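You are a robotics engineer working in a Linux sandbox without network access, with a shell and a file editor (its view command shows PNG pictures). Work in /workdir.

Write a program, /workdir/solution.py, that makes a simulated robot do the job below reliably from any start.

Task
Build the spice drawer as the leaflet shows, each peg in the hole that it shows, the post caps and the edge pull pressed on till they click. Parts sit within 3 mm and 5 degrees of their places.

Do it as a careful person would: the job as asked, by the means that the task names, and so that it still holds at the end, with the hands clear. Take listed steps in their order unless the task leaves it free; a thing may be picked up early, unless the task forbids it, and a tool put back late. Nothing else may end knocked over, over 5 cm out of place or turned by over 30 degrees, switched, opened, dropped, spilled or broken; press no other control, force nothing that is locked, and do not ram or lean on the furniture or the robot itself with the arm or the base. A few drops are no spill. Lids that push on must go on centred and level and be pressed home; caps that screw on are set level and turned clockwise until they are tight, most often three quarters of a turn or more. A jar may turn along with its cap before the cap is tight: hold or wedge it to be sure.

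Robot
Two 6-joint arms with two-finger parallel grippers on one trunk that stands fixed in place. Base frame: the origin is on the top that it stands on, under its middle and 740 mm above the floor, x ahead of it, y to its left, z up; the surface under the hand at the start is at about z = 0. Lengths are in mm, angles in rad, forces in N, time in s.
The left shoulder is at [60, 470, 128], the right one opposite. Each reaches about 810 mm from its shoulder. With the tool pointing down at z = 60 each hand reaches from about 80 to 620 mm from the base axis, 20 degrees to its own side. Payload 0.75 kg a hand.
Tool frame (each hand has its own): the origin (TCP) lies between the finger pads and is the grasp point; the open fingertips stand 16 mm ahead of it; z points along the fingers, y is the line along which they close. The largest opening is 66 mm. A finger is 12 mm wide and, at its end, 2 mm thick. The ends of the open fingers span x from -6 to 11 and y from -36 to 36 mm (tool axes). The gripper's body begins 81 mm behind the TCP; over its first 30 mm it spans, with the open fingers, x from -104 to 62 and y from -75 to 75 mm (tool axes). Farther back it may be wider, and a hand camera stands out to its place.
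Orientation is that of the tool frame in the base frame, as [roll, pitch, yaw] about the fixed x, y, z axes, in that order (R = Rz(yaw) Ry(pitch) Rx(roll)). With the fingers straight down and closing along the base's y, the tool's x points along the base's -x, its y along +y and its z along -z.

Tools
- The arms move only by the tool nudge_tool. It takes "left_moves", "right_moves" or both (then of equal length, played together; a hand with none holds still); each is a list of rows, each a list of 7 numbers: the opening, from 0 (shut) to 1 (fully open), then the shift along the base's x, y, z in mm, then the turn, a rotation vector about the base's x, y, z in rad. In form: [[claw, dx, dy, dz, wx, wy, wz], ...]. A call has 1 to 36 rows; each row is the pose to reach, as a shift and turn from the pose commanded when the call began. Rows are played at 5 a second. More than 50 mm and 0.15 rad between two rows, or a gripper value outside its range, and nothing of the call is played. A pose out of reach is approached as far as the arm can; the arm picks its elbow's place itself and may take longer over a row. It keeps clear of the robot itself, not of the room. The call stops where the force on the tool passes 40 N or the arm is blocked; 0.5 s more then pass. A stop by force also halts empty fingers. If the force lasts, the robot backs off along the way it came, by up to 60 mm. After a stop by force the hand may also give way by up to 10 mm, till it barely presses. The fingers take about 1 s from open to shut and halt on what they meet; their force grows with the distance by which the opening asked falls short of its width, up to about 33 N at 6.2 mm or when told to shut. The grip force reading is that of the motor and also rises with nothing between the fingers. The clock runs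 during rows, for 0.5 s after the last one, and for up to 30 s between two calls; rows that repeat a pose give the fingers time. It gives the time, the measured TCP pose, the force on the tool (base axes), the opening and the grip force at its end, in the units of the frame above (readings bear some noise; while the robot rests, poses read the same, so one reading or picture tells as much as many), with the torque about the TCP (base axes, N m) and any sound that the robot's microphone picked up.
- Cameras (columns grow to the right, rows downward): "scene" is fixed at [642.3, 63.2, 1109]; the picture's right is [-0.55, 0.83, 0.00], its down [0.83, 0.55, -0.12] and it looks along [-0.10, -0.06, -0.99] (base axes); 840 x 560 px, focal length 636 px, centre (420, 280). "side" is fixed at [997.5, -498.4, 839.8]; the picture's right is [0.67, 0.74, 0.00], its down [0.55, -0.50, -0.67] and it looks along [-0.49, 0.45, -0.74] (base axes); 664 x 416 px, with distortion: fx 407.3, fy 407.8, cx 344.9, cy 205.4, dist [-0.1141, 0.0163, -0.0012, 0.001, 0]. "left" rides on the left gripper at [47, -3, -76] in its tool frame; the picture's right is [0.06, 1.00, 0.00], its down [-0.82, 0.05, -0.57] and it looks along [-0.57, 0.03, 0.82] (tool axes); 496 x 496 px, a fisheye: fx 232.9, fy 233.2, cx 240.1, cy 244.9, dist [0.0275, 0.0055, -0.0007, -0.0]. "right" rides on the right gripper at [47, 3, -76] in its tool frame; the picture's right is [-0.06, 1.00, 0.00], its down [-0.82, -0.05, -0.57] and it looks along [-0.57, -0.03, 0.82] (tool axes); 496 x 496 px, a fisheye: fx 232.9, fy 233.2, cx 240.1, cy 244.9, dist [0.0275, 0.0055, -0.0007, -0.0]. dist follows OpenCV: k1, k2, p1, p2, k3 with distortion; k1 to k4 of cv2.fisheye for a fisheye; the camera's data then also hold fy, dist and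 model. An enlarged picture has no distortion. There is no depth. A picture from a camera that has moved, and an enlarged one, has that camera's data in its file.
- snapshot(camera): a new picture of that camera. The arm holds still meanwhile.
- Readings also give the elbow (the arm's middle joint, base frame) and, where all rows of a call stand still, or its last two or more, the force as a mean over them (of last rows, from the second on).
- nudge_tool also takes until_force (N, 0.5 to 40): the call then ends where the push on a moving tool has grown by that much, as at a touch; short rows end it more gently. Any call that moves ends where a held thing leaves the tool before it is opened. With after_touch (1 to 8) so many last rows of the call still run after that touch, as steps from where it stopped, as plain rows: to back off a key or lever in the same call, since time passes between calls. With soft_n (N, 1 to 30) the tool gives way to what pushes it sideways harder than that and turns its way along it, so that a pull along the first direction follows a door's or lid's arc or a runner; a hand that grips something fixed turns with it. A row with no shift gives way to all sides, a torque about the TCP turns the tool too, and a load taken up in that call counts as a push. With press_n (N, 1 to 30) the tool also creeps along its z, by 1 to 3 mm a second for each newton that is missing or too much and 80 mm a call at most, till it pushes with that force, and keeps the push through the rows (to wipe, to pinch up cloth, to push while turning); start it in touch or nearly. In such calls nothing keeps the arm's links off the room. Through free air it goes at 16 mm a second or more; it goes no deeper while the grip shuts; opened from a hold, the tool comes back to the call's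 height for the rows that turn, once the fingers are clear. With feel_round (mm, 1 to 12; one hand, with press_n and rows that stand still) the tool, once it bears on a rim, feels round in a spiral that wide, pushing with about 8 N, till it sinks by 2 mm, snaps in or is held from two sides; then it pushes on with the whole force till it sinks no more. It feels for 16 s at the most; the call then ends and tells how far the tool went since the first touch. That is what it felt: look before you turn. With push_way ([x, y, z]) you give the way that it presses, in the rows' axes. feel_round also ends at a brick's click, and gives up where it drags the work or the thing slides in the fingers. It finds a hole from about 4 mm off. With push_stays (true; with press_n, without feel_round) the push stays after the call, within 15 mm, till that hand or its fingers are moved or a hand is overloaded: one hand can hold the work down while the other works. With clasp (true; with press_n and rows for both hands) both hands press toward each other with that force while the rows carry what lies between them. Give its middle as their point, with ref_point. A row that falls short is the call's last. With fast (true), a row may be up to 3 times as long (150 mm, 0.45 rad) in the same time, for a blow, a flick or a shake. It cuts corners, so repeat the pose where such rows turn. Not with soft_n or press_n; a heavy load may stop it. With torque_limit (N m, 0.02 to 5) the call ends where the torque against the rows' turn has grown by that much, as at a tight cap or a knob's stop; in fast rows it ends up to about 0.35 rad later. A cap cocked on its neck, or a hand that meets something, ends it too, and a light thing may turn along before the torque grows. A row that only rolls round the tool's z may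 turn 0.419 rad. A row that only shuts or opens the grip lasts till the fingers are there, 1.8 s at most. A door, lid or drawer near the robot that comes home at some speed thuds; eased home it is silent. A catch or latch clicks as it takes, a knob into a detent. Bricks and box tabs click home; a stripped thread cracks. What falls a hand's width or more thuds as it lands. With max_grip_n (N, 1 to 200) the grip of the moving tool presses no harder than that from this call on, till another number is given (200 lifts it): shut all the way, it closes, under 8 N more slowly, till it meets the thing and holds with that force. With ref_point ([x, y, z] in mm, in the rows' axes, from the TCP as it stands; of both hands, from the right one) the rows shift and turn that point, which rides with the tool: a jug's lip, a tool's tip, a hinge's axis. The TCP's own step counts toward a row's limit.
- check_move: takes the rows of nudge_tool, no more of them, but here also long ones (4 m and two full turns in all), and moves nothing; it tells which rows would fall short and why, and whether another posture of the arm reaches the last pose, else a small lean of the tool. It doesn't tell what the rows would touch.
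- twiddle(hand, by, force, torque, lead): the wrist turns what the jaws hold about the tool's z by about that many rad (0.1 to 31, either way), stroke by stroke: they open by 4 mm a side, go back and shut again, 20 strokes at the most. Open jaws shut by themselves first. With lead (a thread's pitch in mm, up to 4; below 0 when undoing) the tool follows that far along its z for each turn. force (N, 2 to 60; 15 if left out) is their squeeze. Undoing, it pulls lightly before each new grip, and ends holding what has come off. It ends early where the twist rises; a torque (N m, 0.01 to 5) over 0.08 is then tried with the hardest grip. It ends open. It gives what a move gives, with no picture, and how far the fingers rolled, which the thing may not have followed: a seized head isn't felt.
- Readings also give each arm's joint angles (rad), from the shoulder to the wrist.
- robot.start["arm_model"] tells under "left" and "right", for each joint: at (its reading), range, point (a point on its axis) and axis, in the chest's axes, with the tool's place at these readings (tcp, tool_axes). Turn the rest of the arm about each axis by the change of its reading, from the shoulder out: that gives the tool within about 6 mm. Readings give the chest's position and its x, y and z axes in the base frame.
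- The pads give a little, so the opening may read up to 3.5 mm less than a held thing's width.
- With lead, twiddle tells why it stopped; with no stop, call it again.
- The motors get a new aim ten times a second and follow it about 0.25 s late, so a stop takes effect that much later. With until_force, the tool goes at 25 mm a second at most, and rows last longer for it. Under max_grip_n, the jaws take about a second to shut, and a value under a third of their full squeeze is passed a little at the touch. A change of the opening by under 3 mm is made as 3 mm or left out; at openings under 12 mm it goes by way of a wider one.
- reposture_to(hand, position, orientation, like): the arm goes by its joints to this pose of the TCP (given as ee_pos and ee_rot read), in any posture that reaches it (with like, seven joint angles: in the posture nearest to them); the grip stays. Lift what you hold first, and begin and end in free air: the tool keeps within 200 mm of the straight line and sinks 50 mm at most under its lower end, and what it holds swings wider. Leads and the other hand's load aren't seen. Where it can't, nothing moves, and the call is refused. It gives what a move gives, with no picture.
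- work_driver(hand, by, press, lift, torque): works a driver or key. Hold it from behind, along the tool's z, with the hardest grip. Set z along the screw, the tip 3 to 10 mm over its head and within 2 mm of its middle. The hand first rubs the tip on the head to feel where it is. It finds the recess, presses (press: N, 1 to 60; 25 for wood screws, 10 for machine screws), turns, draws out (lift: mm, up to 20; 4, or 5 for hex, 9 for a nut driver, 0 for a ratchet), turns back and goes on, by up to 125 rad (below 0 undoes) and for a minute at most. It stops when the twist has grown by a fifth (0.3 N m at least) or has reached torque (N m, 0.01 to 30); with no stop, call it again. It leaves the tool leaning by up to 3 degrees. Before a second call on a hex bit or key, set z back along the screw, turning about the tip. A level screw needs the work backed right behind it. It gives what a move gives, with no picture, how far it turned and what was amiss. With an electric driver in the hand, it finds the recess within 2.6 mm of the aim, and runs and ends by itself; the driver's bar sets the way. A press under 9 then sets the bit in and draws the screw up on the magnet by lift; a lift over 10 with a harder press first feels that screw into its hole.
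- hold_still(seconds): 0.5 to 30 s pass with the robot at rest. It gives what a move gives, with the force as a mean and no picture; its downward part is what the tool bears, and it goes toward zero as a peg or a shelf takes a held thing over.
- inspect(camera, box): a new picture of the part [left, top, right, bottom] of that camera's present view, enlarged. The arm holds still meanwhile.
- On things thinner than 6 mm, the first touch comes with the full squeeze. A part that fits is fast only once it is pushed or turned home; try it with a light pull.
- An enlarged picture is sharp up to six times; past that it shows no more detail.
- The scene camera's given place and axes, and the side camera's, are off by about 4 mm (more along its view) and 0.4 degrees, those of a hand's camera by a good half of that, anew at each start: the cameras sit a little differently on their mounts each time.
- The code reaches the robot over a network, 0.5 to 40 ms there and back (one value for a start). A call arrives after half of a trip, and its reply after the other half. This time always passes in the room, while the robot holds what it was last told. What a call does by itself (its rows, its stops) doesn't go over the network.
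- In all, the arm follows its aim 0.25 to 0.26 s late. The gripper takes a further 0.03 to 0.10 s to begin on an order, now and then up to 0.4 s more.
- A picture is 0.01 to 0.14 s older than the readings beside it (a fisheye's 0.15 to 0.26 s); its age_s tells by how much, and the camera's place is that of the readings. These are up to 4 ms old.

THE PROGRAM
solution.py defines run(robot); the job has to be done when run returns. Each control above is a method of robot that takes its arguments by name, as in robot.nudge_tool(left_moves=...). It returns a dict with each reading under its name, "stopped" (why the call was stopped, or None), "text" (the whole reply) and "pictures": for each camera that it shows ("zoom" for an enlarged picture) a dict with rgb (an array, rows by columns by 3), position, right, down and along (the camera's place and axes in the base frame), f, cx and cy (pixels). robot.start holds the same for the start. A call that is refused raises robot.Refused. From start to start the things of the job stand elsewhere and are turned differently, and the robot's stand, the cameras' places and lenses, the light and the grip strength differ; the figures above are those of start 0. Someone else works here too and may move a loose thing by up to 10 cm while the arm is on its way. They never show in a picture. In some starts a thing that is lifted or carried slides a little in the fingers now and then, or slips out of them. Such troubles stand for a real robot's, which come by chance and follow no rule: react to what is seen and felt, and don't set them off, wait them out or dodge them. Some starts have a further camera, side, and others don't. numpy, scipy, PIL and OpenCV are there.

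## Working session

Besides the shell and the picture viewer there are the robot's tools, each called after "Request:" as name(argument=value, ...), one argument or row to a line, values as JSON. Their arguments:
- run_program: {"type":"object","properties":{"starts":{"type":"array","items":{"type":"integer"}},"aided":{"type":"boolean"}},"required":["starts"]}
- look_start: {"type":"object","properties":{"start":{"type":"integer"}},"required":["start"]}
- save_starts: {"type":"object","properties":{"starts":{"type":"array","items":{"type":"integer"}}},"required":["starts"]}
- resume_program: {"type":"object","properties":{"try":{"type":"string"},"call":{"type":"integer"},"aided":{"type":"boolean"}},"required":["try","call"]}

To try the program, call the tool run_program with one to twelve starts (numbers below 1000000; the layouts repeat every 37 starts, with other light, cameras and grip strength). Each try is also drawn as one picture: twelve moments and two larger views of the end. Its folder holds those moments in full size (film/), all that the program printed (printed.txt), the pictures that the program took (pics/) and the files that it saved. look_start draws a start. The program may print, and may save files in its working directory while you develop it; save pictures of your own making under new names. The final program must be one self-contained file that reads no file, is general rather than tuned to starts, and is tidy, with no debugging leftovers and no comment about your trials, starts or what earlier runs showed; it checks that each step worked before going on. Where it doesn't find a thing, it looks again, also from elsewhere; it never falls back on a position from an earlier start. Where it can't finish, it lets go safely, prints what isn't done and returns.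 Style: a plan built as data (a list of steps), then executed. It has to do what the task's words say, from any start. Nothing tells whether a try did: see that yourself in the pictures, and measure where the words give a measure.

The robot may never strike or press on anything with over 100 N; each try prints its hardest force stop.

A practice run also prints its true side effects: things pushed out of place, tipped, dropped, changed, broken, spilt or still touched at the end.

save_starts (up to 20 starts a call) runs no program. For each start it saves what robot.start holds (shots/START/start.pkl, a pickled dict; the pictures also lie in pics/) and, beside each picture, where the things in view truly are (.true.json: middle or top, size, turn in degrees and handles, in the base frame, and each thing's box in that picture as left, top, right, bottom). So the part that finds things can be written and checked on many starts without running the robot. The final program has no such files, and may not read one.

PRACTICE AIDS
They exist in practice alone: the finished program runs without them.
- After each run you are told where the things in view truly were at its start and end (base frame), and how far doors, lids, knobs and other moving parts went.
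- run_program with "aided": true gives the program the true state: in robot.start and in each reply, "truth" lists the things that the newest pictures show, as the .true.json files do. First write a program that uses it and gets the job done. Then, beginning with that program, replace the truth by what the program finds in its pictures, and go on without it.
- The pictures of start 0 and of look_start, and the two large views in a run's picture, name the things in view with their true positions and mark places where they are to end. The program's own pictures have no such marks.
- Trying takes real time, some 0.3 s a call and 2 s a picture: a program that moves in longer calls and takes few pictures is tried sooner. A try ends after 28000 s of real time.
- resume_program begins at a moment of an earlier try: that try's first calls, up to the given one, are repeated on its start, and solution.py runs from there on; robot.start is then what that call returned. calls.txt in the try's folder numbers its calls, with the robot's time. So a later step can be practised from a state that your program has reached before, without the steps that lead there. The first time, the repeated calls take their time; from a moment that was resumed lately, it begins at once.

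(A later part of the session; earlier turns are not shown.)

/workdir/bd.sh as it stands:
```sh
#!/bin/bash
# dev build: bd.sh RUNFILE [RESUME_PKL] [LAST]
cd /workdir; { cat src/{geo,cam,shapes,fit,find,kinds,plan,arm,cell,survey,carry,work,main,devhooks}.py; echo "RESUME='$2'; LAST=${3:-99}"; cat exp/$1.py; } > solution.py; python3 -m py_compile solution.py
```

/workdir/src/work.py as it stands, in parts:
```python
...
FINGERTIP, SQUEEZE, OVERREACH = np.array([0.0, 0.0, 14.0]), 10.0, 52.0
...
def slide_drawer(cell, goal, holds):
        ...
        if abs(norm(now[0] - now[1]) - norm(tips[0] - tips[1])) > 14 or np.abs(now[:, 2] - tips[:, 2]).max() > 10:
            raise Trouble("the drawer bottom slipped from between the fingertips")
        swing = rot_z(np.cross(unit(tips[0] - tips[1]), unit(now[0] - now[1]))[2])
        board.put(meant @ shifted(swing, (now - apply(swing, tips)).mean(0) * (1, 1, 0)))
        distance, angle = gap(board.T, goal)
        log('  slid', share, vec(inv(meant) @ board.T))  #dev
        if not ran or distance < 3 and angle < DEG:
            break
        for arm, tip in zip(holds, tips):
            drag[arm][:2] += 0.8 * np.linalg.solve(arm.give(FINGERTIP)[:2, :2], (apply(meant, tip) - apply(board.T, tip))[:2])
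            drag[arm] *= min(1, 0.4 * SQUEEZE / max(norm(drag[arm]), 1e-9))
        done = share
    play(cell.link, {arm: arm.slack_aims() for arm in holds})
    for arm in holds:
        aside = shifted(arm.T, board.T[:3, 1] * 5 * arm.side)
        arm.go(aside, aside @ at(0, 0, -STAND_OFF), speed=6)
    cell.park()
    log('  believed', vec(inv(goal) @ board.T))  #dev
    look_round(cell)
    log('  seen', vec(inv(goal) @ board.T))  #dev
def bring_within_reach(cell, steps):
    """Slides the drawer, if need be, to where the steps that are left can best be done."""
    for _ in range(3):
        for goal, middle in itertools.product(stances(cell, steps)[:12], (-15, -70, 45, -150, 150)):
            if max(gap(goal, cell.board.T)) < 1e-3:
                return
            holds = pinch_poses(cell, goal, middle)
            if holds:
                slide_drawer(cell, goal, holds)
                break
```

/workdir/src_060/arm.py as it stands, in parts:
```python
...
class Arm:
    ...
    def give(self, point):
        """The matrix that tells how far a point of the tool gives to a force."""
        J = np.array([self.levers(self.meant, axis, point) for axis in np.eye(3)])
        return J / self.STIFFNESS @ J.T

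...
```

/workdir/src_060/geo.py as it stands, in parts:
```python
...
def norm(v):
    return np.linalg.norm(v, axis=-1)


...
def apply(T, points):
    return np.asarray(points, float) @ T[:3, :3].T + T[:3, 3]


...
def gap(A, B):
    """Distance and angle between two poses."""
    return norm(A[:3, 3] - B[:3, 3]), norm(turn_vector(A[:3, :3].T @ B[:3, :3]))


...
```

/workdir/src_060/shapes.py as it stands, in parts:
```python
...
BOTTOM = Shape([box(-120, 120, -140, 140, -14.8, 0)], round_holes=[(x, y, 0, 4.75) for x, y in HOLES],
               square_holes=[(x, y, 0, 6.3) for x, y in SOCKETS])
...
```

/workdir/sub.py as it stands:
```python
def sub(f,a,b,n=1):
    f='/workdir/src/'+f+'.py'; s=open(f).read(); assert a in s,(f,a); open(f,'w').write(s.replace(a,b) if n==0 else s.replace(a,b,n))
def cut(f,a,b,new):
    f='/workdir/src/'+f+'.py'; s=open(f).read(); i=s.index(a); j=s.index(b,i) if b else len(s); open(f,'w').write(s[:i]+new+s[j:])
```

Request:
resume_program(
  try="060_start138",
  call=142,
  aided=true,
)

```text
start 138: the program ran to its end; ended at 484 s after 122 calls; force stops 0; side effects: none; picture: runs/062_start138/film.png
truly, at the start (base frame, mm): drawer bottom middle [525.0, 48.0, 11.0], turned 87.0 degrees; corner post middle [410.0, 244.0, 52.0], turned 90.0 degrees; corner post middle [410.0, 298.0, 52.0], turned 90.0 degrees; corner post middle [410.0, 352.0, 52.0], turned 90.0 degrees; corner post middle [410.0, 406.0, 52.0], turned 90.0 degrees; jar peg middle [386.0, 502.0, 34.0], turned 24.0 degrees; jar peg middle [480.0, 298.0, 41.0], turned 90.0 degrees; jar peg middle [480.0, 352.0, 41.0], turned 90.0 degrees; jar peg middle [573.0, 475.0, 34.0], turned 61.0 degrees; short divider middle [625.0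, -360.0, 36.0], turned 90.0 degrees; short divider middle [625.0, -210.0, 36.0], turned 90.0 degrees; long divider middle [572.0, -285.0, 36.0], turned 90.0 degrees; plain side panel middle [525.0, -285.0, 44.0], turned 90.0 degrees; ribbed side panel middle [477.0, -285.0, 44.0], turned 90.0 degrees; back panel middle [427.0, -285.0, 44.0], turned 90.0 degrees; oak front panel middle [267.0, -362.0, 35.0], turned 72.0 degrees
truly, at the end (base frame, mm): drawer bottom middle [497.0, 24.0, 11.0], turned 111.0 degrees; corner post middle [410.0, 244.0, 52.0], turned 90.0 degrees; corner post middle [410.0, 298.0, 52.0], turned 90.0 degrees; corner post middle [410.0, 352.0, 52.0], turned 90.0 degrees; corner post middle [410.0, 406.0, 52.0], turned 90.0 degrees; jar peg middle [386.0, 502.0, 34.0], turned 24.0 degrees; jar peg middle [480.0, 298.0, 41.0], turned 90.0 degrees; jar peg middle [480.0, 352.0, 41.0], turned 90.0 degrees; jar peg middle [573.0, 475.0, 34.0], turned 61.0 degrees; short divider middle [625.0, -360.0, 36.0], turned 90.0 degrees; short divider middle [625.0, -210.0, 36.0], turned 90.0 degrees; long divider middle [572.0, -285.0, 36.0], turned 90.0 degrees; plain side panel middle [525.0, -285.0, 44.0], turned 90.0 degrees; ribbed side panel middle [477.0, -285.0, 44.0], turned 90.0 degrees; back panel middle [427.0, -285.0, 44.0], turned 90.0 degrees; oak front panel middle [267.0, -362.0, 35.0], turned 72.0 degrees
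Trying again, as the drawer bottom slipped from between the fingertips.
reached 2
```

```bash
cd /workdir && grep -v "#\|follow [rt]" runs/062_start138/log.txt | sed 's/array//g' | cut -c1-200 | head -70
```

```text
STEP 1 the drawer bottom within reach
  stance [-29.5 -13.3   0.   -0.    0.   24. ] 25.5 room 5.4 as is 89.3
  pinch left 2.3 [-55. 148. -10.] [ -1.  -0. -10.]
  pinch right 2.3 [   0. -148.  -10.] [ 2.8  1.  -9.6]
  tips 1.0 [([-54.6, 146.8, -11.1]), ([   1.9, -145.5,   -9.5])] [([-5.3,  6. , -0.7]), ([-5.5, -6.9,  4.1])] [([0., 0., 0.]), ([0., 0., 0.])]
  tips 5.0 [([-54.4, 147.1, -11.1]), ([   2.1, -145.7,   -9.5])] [([-7.5, 15.5,  3.8]), ([ -4.9, -14.9,   5.7])] [([0., 0., 0.]), ([0., 0., 0.])]
  tips 7.8 [([-54.3, 147.2, -10.9]), ([   2.5, -145.8,   -9.4])] [([-8.3, 17.4,  5.4]), ([ -9.2, -18.5,   3.3])] [([0., 0., 0.]), ([0., 0., 0.])]
  tips 7.3 [([-44.1, 153.4,  -9.1]), ([  -0.3, -141. ,   -9. ])] [([ 5.4, 10.9,  3.2]), ([ -7. , -18. ,   3.9])] [([0., 0., 0.]), ([0., 0., 0.])]
  slid 0.2 [ 3.8  4.4  0.   0.  -0.  -2.5]
  tips 7.2 [([-44.2, 153.4,  -5.1]), ([  -0.3, -139.2,   -6.7])] [([ 6.1, 13.5,  5.2]), ([ -5.5, -16. ,   4.7])] [([-2.5, -0.1,  0. ]), ([ 0.1, -0.5,  0. ])]
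  slid 0.5 [ 3.8  5.3  0.  -0.  -0.  -2.4]
  tips 7.3 [([-47.2, 148.9,  -2.1]), ([   2.6, -141.9,   -4.8])] [([ 5.5, 15.1,  9.7]), ([ -2.7, -13.6,   4. ])] [([-3.8, -1.1,  0. ]), ([ 0.2, -1.1,  0. ])]
  slid 0.8 [ 3.8  2.3  0.  -0.  -0.  -1.2]
  tips 7.1 [([-46.7, 147.1,  -0.9]), ([   2.2, -144. ,   -4.2])] [([ 4.4, 14.2,  9.5]), ([ -2.7, -13.6,   5.5])] [([-3.8, -1.3,  0. ]), ([-0.3, -1.7,  0. ])]
TROUBLE the drawer bottom slipped from between the fingertips call 159 
  follow drawer bottom 0.87 [ 5.9 -1.9 -0.   0.  -0.   1.5] from home [-14.5  -7.2  -0.    0.   -0.   19.5]
  stance [-19.6 -12.3   0.   -0.    0.    4.5] 20.7 room 10.0 as is 49.2
  pinch left 1.7 [-58.1 148.  -10. ] [ 3.8 -0.7 -9.2]
  pinch right 2.4 [  28.1 -148.   -10. ] [ 4.5  1.6 -8.8]
  tips 1.0 [([-56.8, 145.3,  -9.3]), ([  29.3, -144.2,   -9.5])] [([-4.6,  7.6,  3.6]), ([-4.1, -6.7,  2.1])] [([0., 0., 0.]), ([0., 0., 0.])]
  tips 5.0 [([-56.8, 144.9,  -9.3]), ([  29.9, -144.6,   -9.2])] [([-8.2, 14.6,  9.3]), ([ -0.8, -13. ,   1.1])] [([0., 0., 0.]), ([0., 0., 0.])]
  tips 5.5 [([-56.9, 144.8,  -9.2]), ([  30.1, -144.7,   -9.2])] [([-6.5, 11.5,  1.6]), ([ -2.7, -12.3,  -0.3])] [([0., 0., 0.]), ([0., 0., 0.])]
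  tips 5.5 [([-50.8, 147.6,  -8.6]), ([  32.3, -142.8,   -8.7])] [([-5.5, 15. ,  2.9]), ([12. , -2.6, -2.8])] [([0., 0., 0.]), ([0., 0., 0.])]
  slid 0.2 [ 4.2  2.1 -0.  -0.  -0.  -0.7]
  tips 5.6 [([-50.6, 147.5,  -8.2]), ([  30.7, -141.4,   -6.4])] [([-4.1, 15.9,  4. ]), ([12.1, -1.3, -2.3])] [([-1.1, -0.3,  0. ]), ([-1.3, -1. ,  0. ])]
  slid 0.5 [ 3.5  2.7  0.   0.  -0.  -0.9]
  tips 5.7 [([-54.4, 145.1,  -7.8]), ([  29.8, -141.4,   -4.2])] [([-4.3, 17.7,  5. ]), ([ 9.8, -4. ,  1.3])] [([-1.9, -1. ,  0. ]), ([-2. , -1.7,  0. ])]
  slid 0.8 [ 1.1  1.6 -0.   0.  -0.  -0.3]
  tips 5.9 [([-54.1, 144.5,  -7.6]), ([  29.6, -141.5,   -3.2])] [([-5. , 18.5,  4. ]), ([ 9.9, -3.9,  0.3])] [([-1.9, -1.4,  0. ]), ([-2.3, -2.1,  0. ])]
  slid 1 [ 1.2  1.3  0.  -0.   0.  -0.3]
  believed [ 1.2  1.3 -0.  -0.   0.  -0.3]
  follow drawer bottom 0.90 [ 4.8 -0.6  0.   0.   0.   0.9] from home [-23.7 -22.2  -0.    0.    0.   24.5]
  seen [6.  0.7 0.  0.  0.  0.5]
  stance [-6.1 -0.6 -0.  -0.  -0.  -0.5] 16.9 room 10.0 as is 19.4
  pinch left 0.6 [-37.8 148.  -10. ] [ 0.3 -2.  -9.8]
  pinch right 2.3 [ -42.2 -148.   -10. ] [ 2.   0.  -9.8]
   miss r [-1.9 -1.8 -2.7] [ 0.  5. -1. -2. 12. -0.]
  tips 1.0 [([-38.5, 145.1, -10.5]), ([ -41.5, -146.7,   -8.8])] [([-7.1,  8.1,  2.4]), ([-4.8, -8.7,  1. ])] [([0., 0., 0.]), ([0., 0., 0.])]
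  tips 5.0 [([-38.4, 145.2, -10.6]), ([ -41.5, -146.9,   -8.9])] [([-8.8, 15.2,  8.6]), ([ -4.4, -15.1,   5.3])] [([0., 0., 0.]), ([0., 0., 0.])]
  tips 6.6 [([-38.3, 145.2, -10.5]), ([ -41.3, -146.9,   -8.6])] [([-9.7, 15.8,  3. ]), ([ -1.3, -15. ,  -0.4])] [([0., 0., 0.]), ([0., 0., 0.])]
  tips 6.6 [([-37.4, 145.2, -10.5]), ([ -39.9, -146.9,   -8.7])] [([-8.1, 16.9,  7.1]), ([ 8.5, -6.4, -0.2])] [([0., 0., 0.]), ([0., 0., 0.])]
  slid 0.2 [ 1.3  0.1  0.   0.  -0.   0.1]
  tips 6.6 [([-36. , 145.1, -10.5]), ([ -39. , -146.7,   -8.3])] [([-3.4, 12. ,  6.5]), ([11.7, -3.9, -1.6])] [([-0.2,  0. ,  0. ]), ([-0.6, -0.4,  0. ])]
  slid 0.5 [ 2.5  0.1  0.  -0.  -0.   0. ]
  tips 6.6 [([-34.9, 144.9, -10.4]), ([ -40.2, -146.3,   -7. ])] [([0.5, 8.6, 1.6]), ([12.4, -4.9, -1.3])] [([-0.8,  0.1,  0. ]), ([-1.6, -1.1,  0. ])]
  slid 0.8 [ 2.4 -0.1 -0.  -0.  -0.  -0.4]
  tips 6.7 [([-35.2, 144.9, -10.1]), ([ -42.2, -145.8,   -6. ])] [([1.3, 9.5, 0.5]), ([ 9.4, -7.2, -1. ])] [([-1.5,  0.1,  0. ]), ([-2.1, -1.4,  0. ])]
  slid 1 [ 1.2 -0.1  0.   0.  -0.  -0.8]
  believed [ 1.2 -0.1  0.   0.  -0.  -0.8]
  follow drawer bottom 0.89 [ 1.7 -0.4  0.   0.   0.   0.3] from home [-26.  -24.6  -0.    0.    0.   23.6]
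  seen [ 2.9 -0.6  0.   0.   0.  -0.4]
  stance [-2.9  0.5 -0.  -0.  -0.   0.4] 19.8 room 10.0 as is 20.9
  pinch left 0.6 [-41.8 148.  -10. ] [ 0.3 -2.  -9.8]
  pinch right 2.1 [ -38.2 -148.   -10. ] [ 2.   0.  -9.8]
   miss r [-1.2 -3.8 -2.6] [-4.  1.  6.  0.  7. -0.]
  tips 1.0 [([-42. , 145.4, -12.4]), ([ -37.2, -147.8,  -10. ])] [([-7. ,  8.5,  2.1]), ([-4.9, -8.6,  1.4])] [([0., 0., 0.]), ([0., 0., 0.])]
  tips 5.0 [([-41.9, 145.4, -12.4]), ([ -37., -148.,  -10.])] [([-10.3,  16.7,   5.6]), ([ -4.5, -14.5,   0.9])] [([0., 0., 0.]), ([0., 0., 0.])]
  tips 6.7 [([-41.8, 145.4, -12.4]), ([ -36.8, -148.1,   -9.9])] [([-11.3,  16.8,   7.6]), ([ -4.6, -16.9,   3.8])] [([0., 0., 0.]), ([0., 0., 0.])]
  tips 6.6 [([-41. , 145.4, -12.4]), ([ -36.5, -148.2,   -9.9])] [([-6. , 13.7,  7.2]), ([  2.4, -11.8,   5.1])] [([0., 0., 0.]), ([0., 0., 0.])]
  slid 0.2 [ 0.7 -0.1  0.   0.  -0.  -0.1]
  tips 6.6 [([-39.7, 145.3, -12.5]), ([ -35.8, -148.1,   -9.9])] [([-3.3, 11.6,  5.7]), ([ 8. , -8.8,  2. ])] [([-0.2,  0.1,  0. ]), ([-0.2, -0.1,  0. ])]
  slid 0.5 [ 1.7 -0.2  0.   0.  -0.  -0.2]
  tips 6.6 [([-38.7, 145.2, -12.4]), ([ -35.9, -148.2,   -9.6])] [([-0.5,  9. ,  1.9]), ([ 8.9, -7.4, -3.2])] [([-0.7,  0.2,  0. ]), ([-0.7, -0.4,  0. ])]
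  slid 0.8 [ 2.2 -0.5  0.  -0.  -0.  -0.4]
  believed [ 2.8 -0.6  0.   0.   0.  -0.5]
  follow drawer bottom 0.88 [ 0.1 -0.2  0.   0.   0.   0.1] from home [-25.9 -24.9  -0.    0.    0.   23.6]
  seen [ 2.9 -0.8  0.   0.   0.  -0.4]
== checkpoint 02 call 264 robot time 481.9 real 422 cpu 39 MB 236
```

```bash
cd /workdir && cat > e2.py <<'E'
from sub import *
sub('work','''        for arm, tip in zip(holds, tips):
            drag[arm][:2] += 0.8 * np.linalg.solve(arm.give(FINGERTIP)[:2, :2], (apply(meant, tip) - apply(board.T, tip))[:2])
            drag[arm] *= min(1, 0.4 * SQUEEZE / max(norm(drag[arm]), 1e-9))
''','''        for arm, tip, rise in zip(holds, tips, now[:, 2] - tips[:, 2]):
            pull = drag[arm][:2] + 0.8 * np.linalg.solve(arm.give(FINGERTIP)[:2, :2], (apply(meant, tip) - apply(board.T, tip))[:2])
            drag[arm] = np.r_[pull * min(1, 0.4 * SQUEEZE / max(norm(pull), 1e-9)), np.clip(drag[arm][2] - 0.4 * rise, -4, 0)]
''')
sub('work','''            if max(gap(goal, cell.board.T)) < 1e-3:
''','''            if np.abs(apply(goal, BOTTOM.corners) - cell.board.corners).max() < 5:
''')
E
./py e2.py && ./bd.sh run /workdir/runs/060_start138/cp_01.pkl 2 && echo ok
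```

```text
ok
```

Request:
resume_program(
  try="060_start138",
  call=142,
  aided=true,
)

```text
start 138: the program ran to its end; ended at 444 s after 100 calls; force stops 0; side effects: none; picture: runs/063_start138/film.png
truly, at the start (base frame, mm): drawer bottom middle [525.0, 48.0, 11.0], turned 87.0 degrees; corner post middle [410.0, 244.0, 52.0], turned 90.0 degrees; corner post middle [410.0, 298.0, 52.0], turned 90.0 degrees; corner post middle [410.0, 352.0, 52.0], turned 90.0 degrees; corner post middle [410.0, 406.0, 52.0], turned 90.0 degrees; jar peg middle [386.0, 502.0, 34.0], turned 24.0 degrees; jar peg middle [480.0, 298.0, 41.0], turned 90.0 degrees; jar peg middle [480.0, 352.0, 41.0], turned 90.0 degrees; jar peg middle [573.0, 475.0, 34.0], turned 61.0 degrees; short divider middle [625.0, -360.0, 36.0], turned 90.0 degrees; short divider middle [625.0, -210.0, 36.0], turned 90.0 degrees; long divider middle [572.0, -285.0, 36.0], turned 90.0 degrees; plain side panel middle [525.0, -285.0, 44.0], turned 90.0 degrees; ribbed side panel middle [477.0, -285.0, 44.0], turned 90.0 degrees; back panel middle [427.0, -285.0, 44.0], turned 90.0 degrees; oak front panel middle [267.0, -362.0, 35.0], turned 72.0 degrees
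truly, at the end (base frame, mm): drawer bottom middle [498.0, 24.0, 11.0], turned 111.0 degrees; corner post middle [410.0, 244.0, 52.0], turned 90.0 degrees; corner post middle [410.0, 298.0, 52.0], turned 90.0 degrees; corner post middle [410.0, 352.0, 52.0], turned 90.0 degrees; corner post middle [410.0, 406.0, 52.0], turned 90.0 degrees; jar peg middle [386.0, 502.0, 34.0], turned 24.0 degrees; jar peg middle [480.0, 298.0, 41.0], turned 90.0 degrees; jar peg middle [480.0, 352.0, 41.0], turned 90.0 degrees; jar peg middle [573.0, 475.0, 34.0], turned 61.0 degrees; short divider middle [625.0, -360.0, 36.0], turned 90.0 degrees; short divider middle [625.0, -210.0, 36.0], turned 90.0 degrees; long divider middle [572.0, -285.0, 36.0], turned 90.0 degrees; plain side panel middle [525.0, -285.0, 44.0], turned 90.0 degrees; ribbed side panel middle [477.0, -285.0, 44.0], turned 90.0 degrees; back panel middle [427.0, -285.0, 44.0], turned 90.0 degrees; oak front panel middle [267.0, -362.0, 35.0], turned 72.0 degrees
reached 2
```

```bash
cd /workdir && grep -v "#\|follow [rt]" runs/063_start138/log.txt | sed 's/array//g' | cut -c1-200 | head -70
```

```text
STEP 1 the drawer bottom within reach
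  stance [-29.5 -13.3   0.   -0.    0.   24. ] 25.5 room 5.4 as is 89.3
  pinch left 2.3 [-55. 148. -10.] [ -1.  -0. -10.]
  pinch right 2.3 [   0. -148.  -10.] [ 2.8  1.  -9.6]
  tips 1.0 [([-55.4, 147.6, -11.2]), ([   1.7, -145.4,   -9.4])] [([-6.4,  7.7, -0.5]), ([-6.1, -7.4,  4.6])] [([0., 0., 0.]), ([0., 0., 0.])]
  tips 5.0 [([-55.3, 147.8, -11.2]), ([   1.9, -145.5,   -9.3])] [([-8.8, 16.5,  1.6]), ([ -8.3, -17.2,   5.2])] [([0., 0., 0.]), ([0., 0., 0.])]
  tips 7.8 [([-55.1, 148. , -11. ]), ([   2.8, -145.3,   -9.4])] [([-6.5, 15.3,  4.3]), ([ -7.6, -19.1,   3. ])] [([0., 0., 0.]), ([0., 0., 0.])]
  tips 7.3 [([-45.3, 154.4,  -9.3]), ([   0. , -140.4,   -8.6])] [([ 6.8, 10.3,  0.5]), ([ -5.3, -17. ,   3.2])] [([0., 0., 0.]), ([0., 0., 0.])]
  slid 0.2 [ 4.   4.7  0.  -0.  -0.  -2.3]
  tips 7.2 [([-45.2, 154.4,  -5.3]), ([   0.4, -139. ,   -6.7])] [([ 5.6, 14.9,  4.4]), ([ -3.6, -13.8,   5.7])] [([-2.3, -0.2, -0.8]), ([-0.2, -0.7, -0.3])]
  slid 0.5 [ 4.2  5.5  0.  -0.  -0.  -2.2]
  tips 7.3 [([-44.5, 152.4,  -3.4]), ([   0.3, -141.2,   -5.7])] [([ 2.6, 18. , 10.9]), ([ -3.8, -14.9,   6.2])] [([-3.8, -1.3, -3.1]), ([-0.5, -1.6, -1.3])]
  slid 0.8 [ 4.5  3.4  0.   0.  -0.  -2.4]
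  tips 7.3 [([-44.9, 150.3,  -2.3]), ([   0.9, -143.5,   -5.7])] [([ 2.5, 17.8, 11.1]), ([ -2.3, -13.5,   6.1])] [([-3.7, -1.6, -4. ]), ([-0.2, -1.8, -2.8])]
  slid 1 [ 4.6  1.2  0.  -0.  -0.  -2.2]
  tips 7.3 [([-44.8, 150.3,  -2.2]), ([   0.9, -143.5,   -5.7])] [([ 2.9, 17. , 10.3]), ([ -3.5, -13.2,  10.3])] [([-3.6, -1.6, -4. ]), ([ 0.1, -1.7, -4. ])]
  slid 1 [ 4.6  1.2  0.   0.  -0.  -2.2]
  tips 7.5 [([-45. , 150.2,  -2.2]), ([   0.9, -143.5,   -5.8])] [([ 3.2, 17.4,  9.7]), ([ -4.8, -14.9,   9.2])] [([-3.6, -1.7, -4. ]), ([ 0.5, -1.6, -4. ])]
  slid 1 [ 4.6  1.2  0.  -0.  -0.  -2.2]
  believed [ 4.6  1.2  0.   0.   0.  -2.2]
  follow drawer bottom 0.86 [11.9 -0.8 -0.   0.  -0.  -3.1] from home [-14.4  -6.7  -0.    0.    0.   18.8]
  seen [16.5 -0.  -0.   0.  -0.  -5.2]
  stance [-19.8 -13.    0.   -0.    0.    5.2] 20.8 room 10.0 as is 49.3
  pinch left 1.8 [-60.8 148.  -10. ] [ 2.9 -0.5 -9.6]
  pinch right 2.0 [  30.8 -148.   -10. ] [ 4.7  0.8 -8.8]
  tips 1.0 [([-59.8, 146.7, -10.4]), ([  31.2, -145. ,   -9.6])] [([-6.8,  8.9,  7.1]), ([-5.3, -7.4,  3.2])] [([0., 0., 0.]), ([0., 0., 0.])]
  tips 5.0 [([-59.8, 146.2, -10.4]), ([  33.2, -145.3,   -9.3])] [([-9.1, 16.8,  7.2]), ([  0.2, -12.5,   7. ])] [([0., 0., 0.]), ([0., 0., 0.])]
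  tips 5.4 [([-60. , 145.8, -10.5]), ([  33.8, -145.3,   -9.1])] [([-8.4, 13.1,  5. ]), ([ -5.2, -16.3,   2.9])] [([0., 0., 0.]), ([0., 0., 0.])]
  tips 5.4 [([-53.5, 149.1, -10.4]), ([  35. , -142.6,   -8. ])] [([-5.4, 14.2,  4.9]), ([ 8.2, -5.3, -2.6])] [([0., 0., 0.]), ([0., 0., 0.])]
  slid 0.2 [ 4.   2.6  0.   0.   0.  -0.8]
  tips 5.5 [([-50.6, 150.6, -10.1]), ([  33.4, -140.7,   -5.8])] [([-3.6, 15.7,  2.2]), ([ 9. , -3.3, -0.2])] [([-0.9, -0.6,  0. ]), ([-1.1, -0.9, -0.5])]
  slid 0.5 [ 4.7  4.2  0.   0.   0.  -1.6]
  tips 5.8 [([-53. , 148.4,  -9.2]), ([  32.8, -141.3,   -4.5])] [([-3.2, 18.9,  4.7]), ([ 9.5, -4.1,  1.4])] [([-1.9, -1.7, -0.1]), ([-1.7, -1.6, -1.9])]
  slid 0.8 [ 3.2  2.8  0.   0.   0.  -1.2]
  tips 6.1 [([-54.4, 147.3,  -9.3]), ([  32.9, -141.9,   -4.1])] [([-4.5, 20.3,  5.6]), ([10.5, -2.3,  3.7])] [([-2.4, -2.6, -0.6]), ([-2. , -2. , -3.8])]
  slid 1 [ 2.5  2.1  0.   0.   0.  -0.9]
  tips 6.2 [([-56.7, 145.7,  -9.2]), ([  32.3, -142.7,   -3.8])] [([-2.3, 19.8,  8.9]), ([11.3, -3. ,  3.8])] [([-2.6, -3. , -1. ]), ([-2.2, -2.3, -4. ])]
  slid 1 [ 1.1  0.9  0.  -0.   0.  -0.5]
  believed [ 1.1  0.9  0.   0.   0.  -0.5]
  follow drawer bottom 0.90 [ 6.4 -0.8 -0.   0.  -0.   0.7] from home [-22.1 -22.2  -0.    0.    0.   24.1]
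  seen [ 7.5  0.1 -0.   0.  -0.   0.1]
  stance [-7.5 -0.1  0.  -0.   0.  -0.1] 16.9 room 10.0 as is 21.5
  pinch left 0.6 [-39.5 148.  -10. ] [ 0.3 -2.  -9.8]
  pinch right 2.1 [ -40.5 -148.   -10. ] [ 2.   0.  -9.8]
  tips 1.0 [([-38.9, 145.8, -11.2]), ([ -39.1, -147.4,   -9.9])] [([-5.9,  8.3,  1.9]), ([-5.8, -8.9,  1.1])] [([0., 0., 0.]), ([0., 0., 0.])]
  tips 5.0 [([-38.8, 145.8, -11.3]), ([ -39.1, -147.6,  -10. ])] [([-10.3,  15.8,   7.8]), ([  0.1, -12.7,   4.3])] [([0., 0., 0.]), ([0., 0., 0.])]
  tips 6.6 [([-38.8, 145.9, -11.2]), ([ -39. , -147.6,   -9.9])] [([-7.8, 12.7, 10.9]), ([ -3.2, -14.7,   1.8])] [([0., 0., 0.]), ([0., 0., 0.])]
  tips 6.5 [([-37.3, 145.9, -11.2]), ([ -37.2, -147.6,   -9.8])] [([-2.6, 10.4,  7.7]), ([ 7.7, -7.4, -3. ])] [([0., 0., 0.]), ([0., 0., 0.])]
  slid 0.2 [ 1.7  0.1 -0.  -0.  -0.   0.1]
  tips 6.6 [([-35.3, 145.8, -11.2]), ([ -35.8, -147.4,   -9.3])] [([1.1, 6.9, 1. ]), ([11.9, -3.9, -1.9])] [([-0.3,  0. , -0. ]), ([-0.7, -0.5, -0.1])]
  slid 0.5 [ 3.4  0.1  0.  -0.  -0.  -0. ]
  tips 6.6 [([-35.4, 145.8, -10.8]), ([ -38.2, -146.3,   -7.8])] [([ 2.3,  7.5, -1.5]), ([ 9.6, -5.4, -0.6])] [([-1.1,  0.1, -0.1]), ([-2. , -1.3, -0.3])]
  slid 0.8 [ 2.1  0.3  0.   0.  -0.  -0.5]
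  tips 6.7 [([-35.6, 145.8, -10.3]), ([ -38.9, -146.4,   -7.3])] [([ 1.5,  9. , -1.5]), ([11.8, -4.8,  0.1])] [([-1.7,  0. , -0.3]), ([-2.4, -1.7, -1.2])]
  slid 1 [ 1.7  0.2  0.  -0.  -0.  -0.6]
  believed [ 1.7  0.2  0.  -0.  -0.  -0.6]
  follow drawer bottom 0.89 [ 2.3 -0.7 -0.   0.   0.   0.1] from home [-25.  -24.1  -0.    0.    0.   23.5]
  seen [ 4.  -0.5 -0.   0.   0.  -0.5]
== checkpoint 02 call 242 robot time 441.1 real 210 cpu 36 MB 238
```

```bash
cd /workdir && ./bd.sh run "" 99 && rm -rf src_064 && cp -r src src_064 && rm -rf runs/04* && echo ok
```

```text
ok
```

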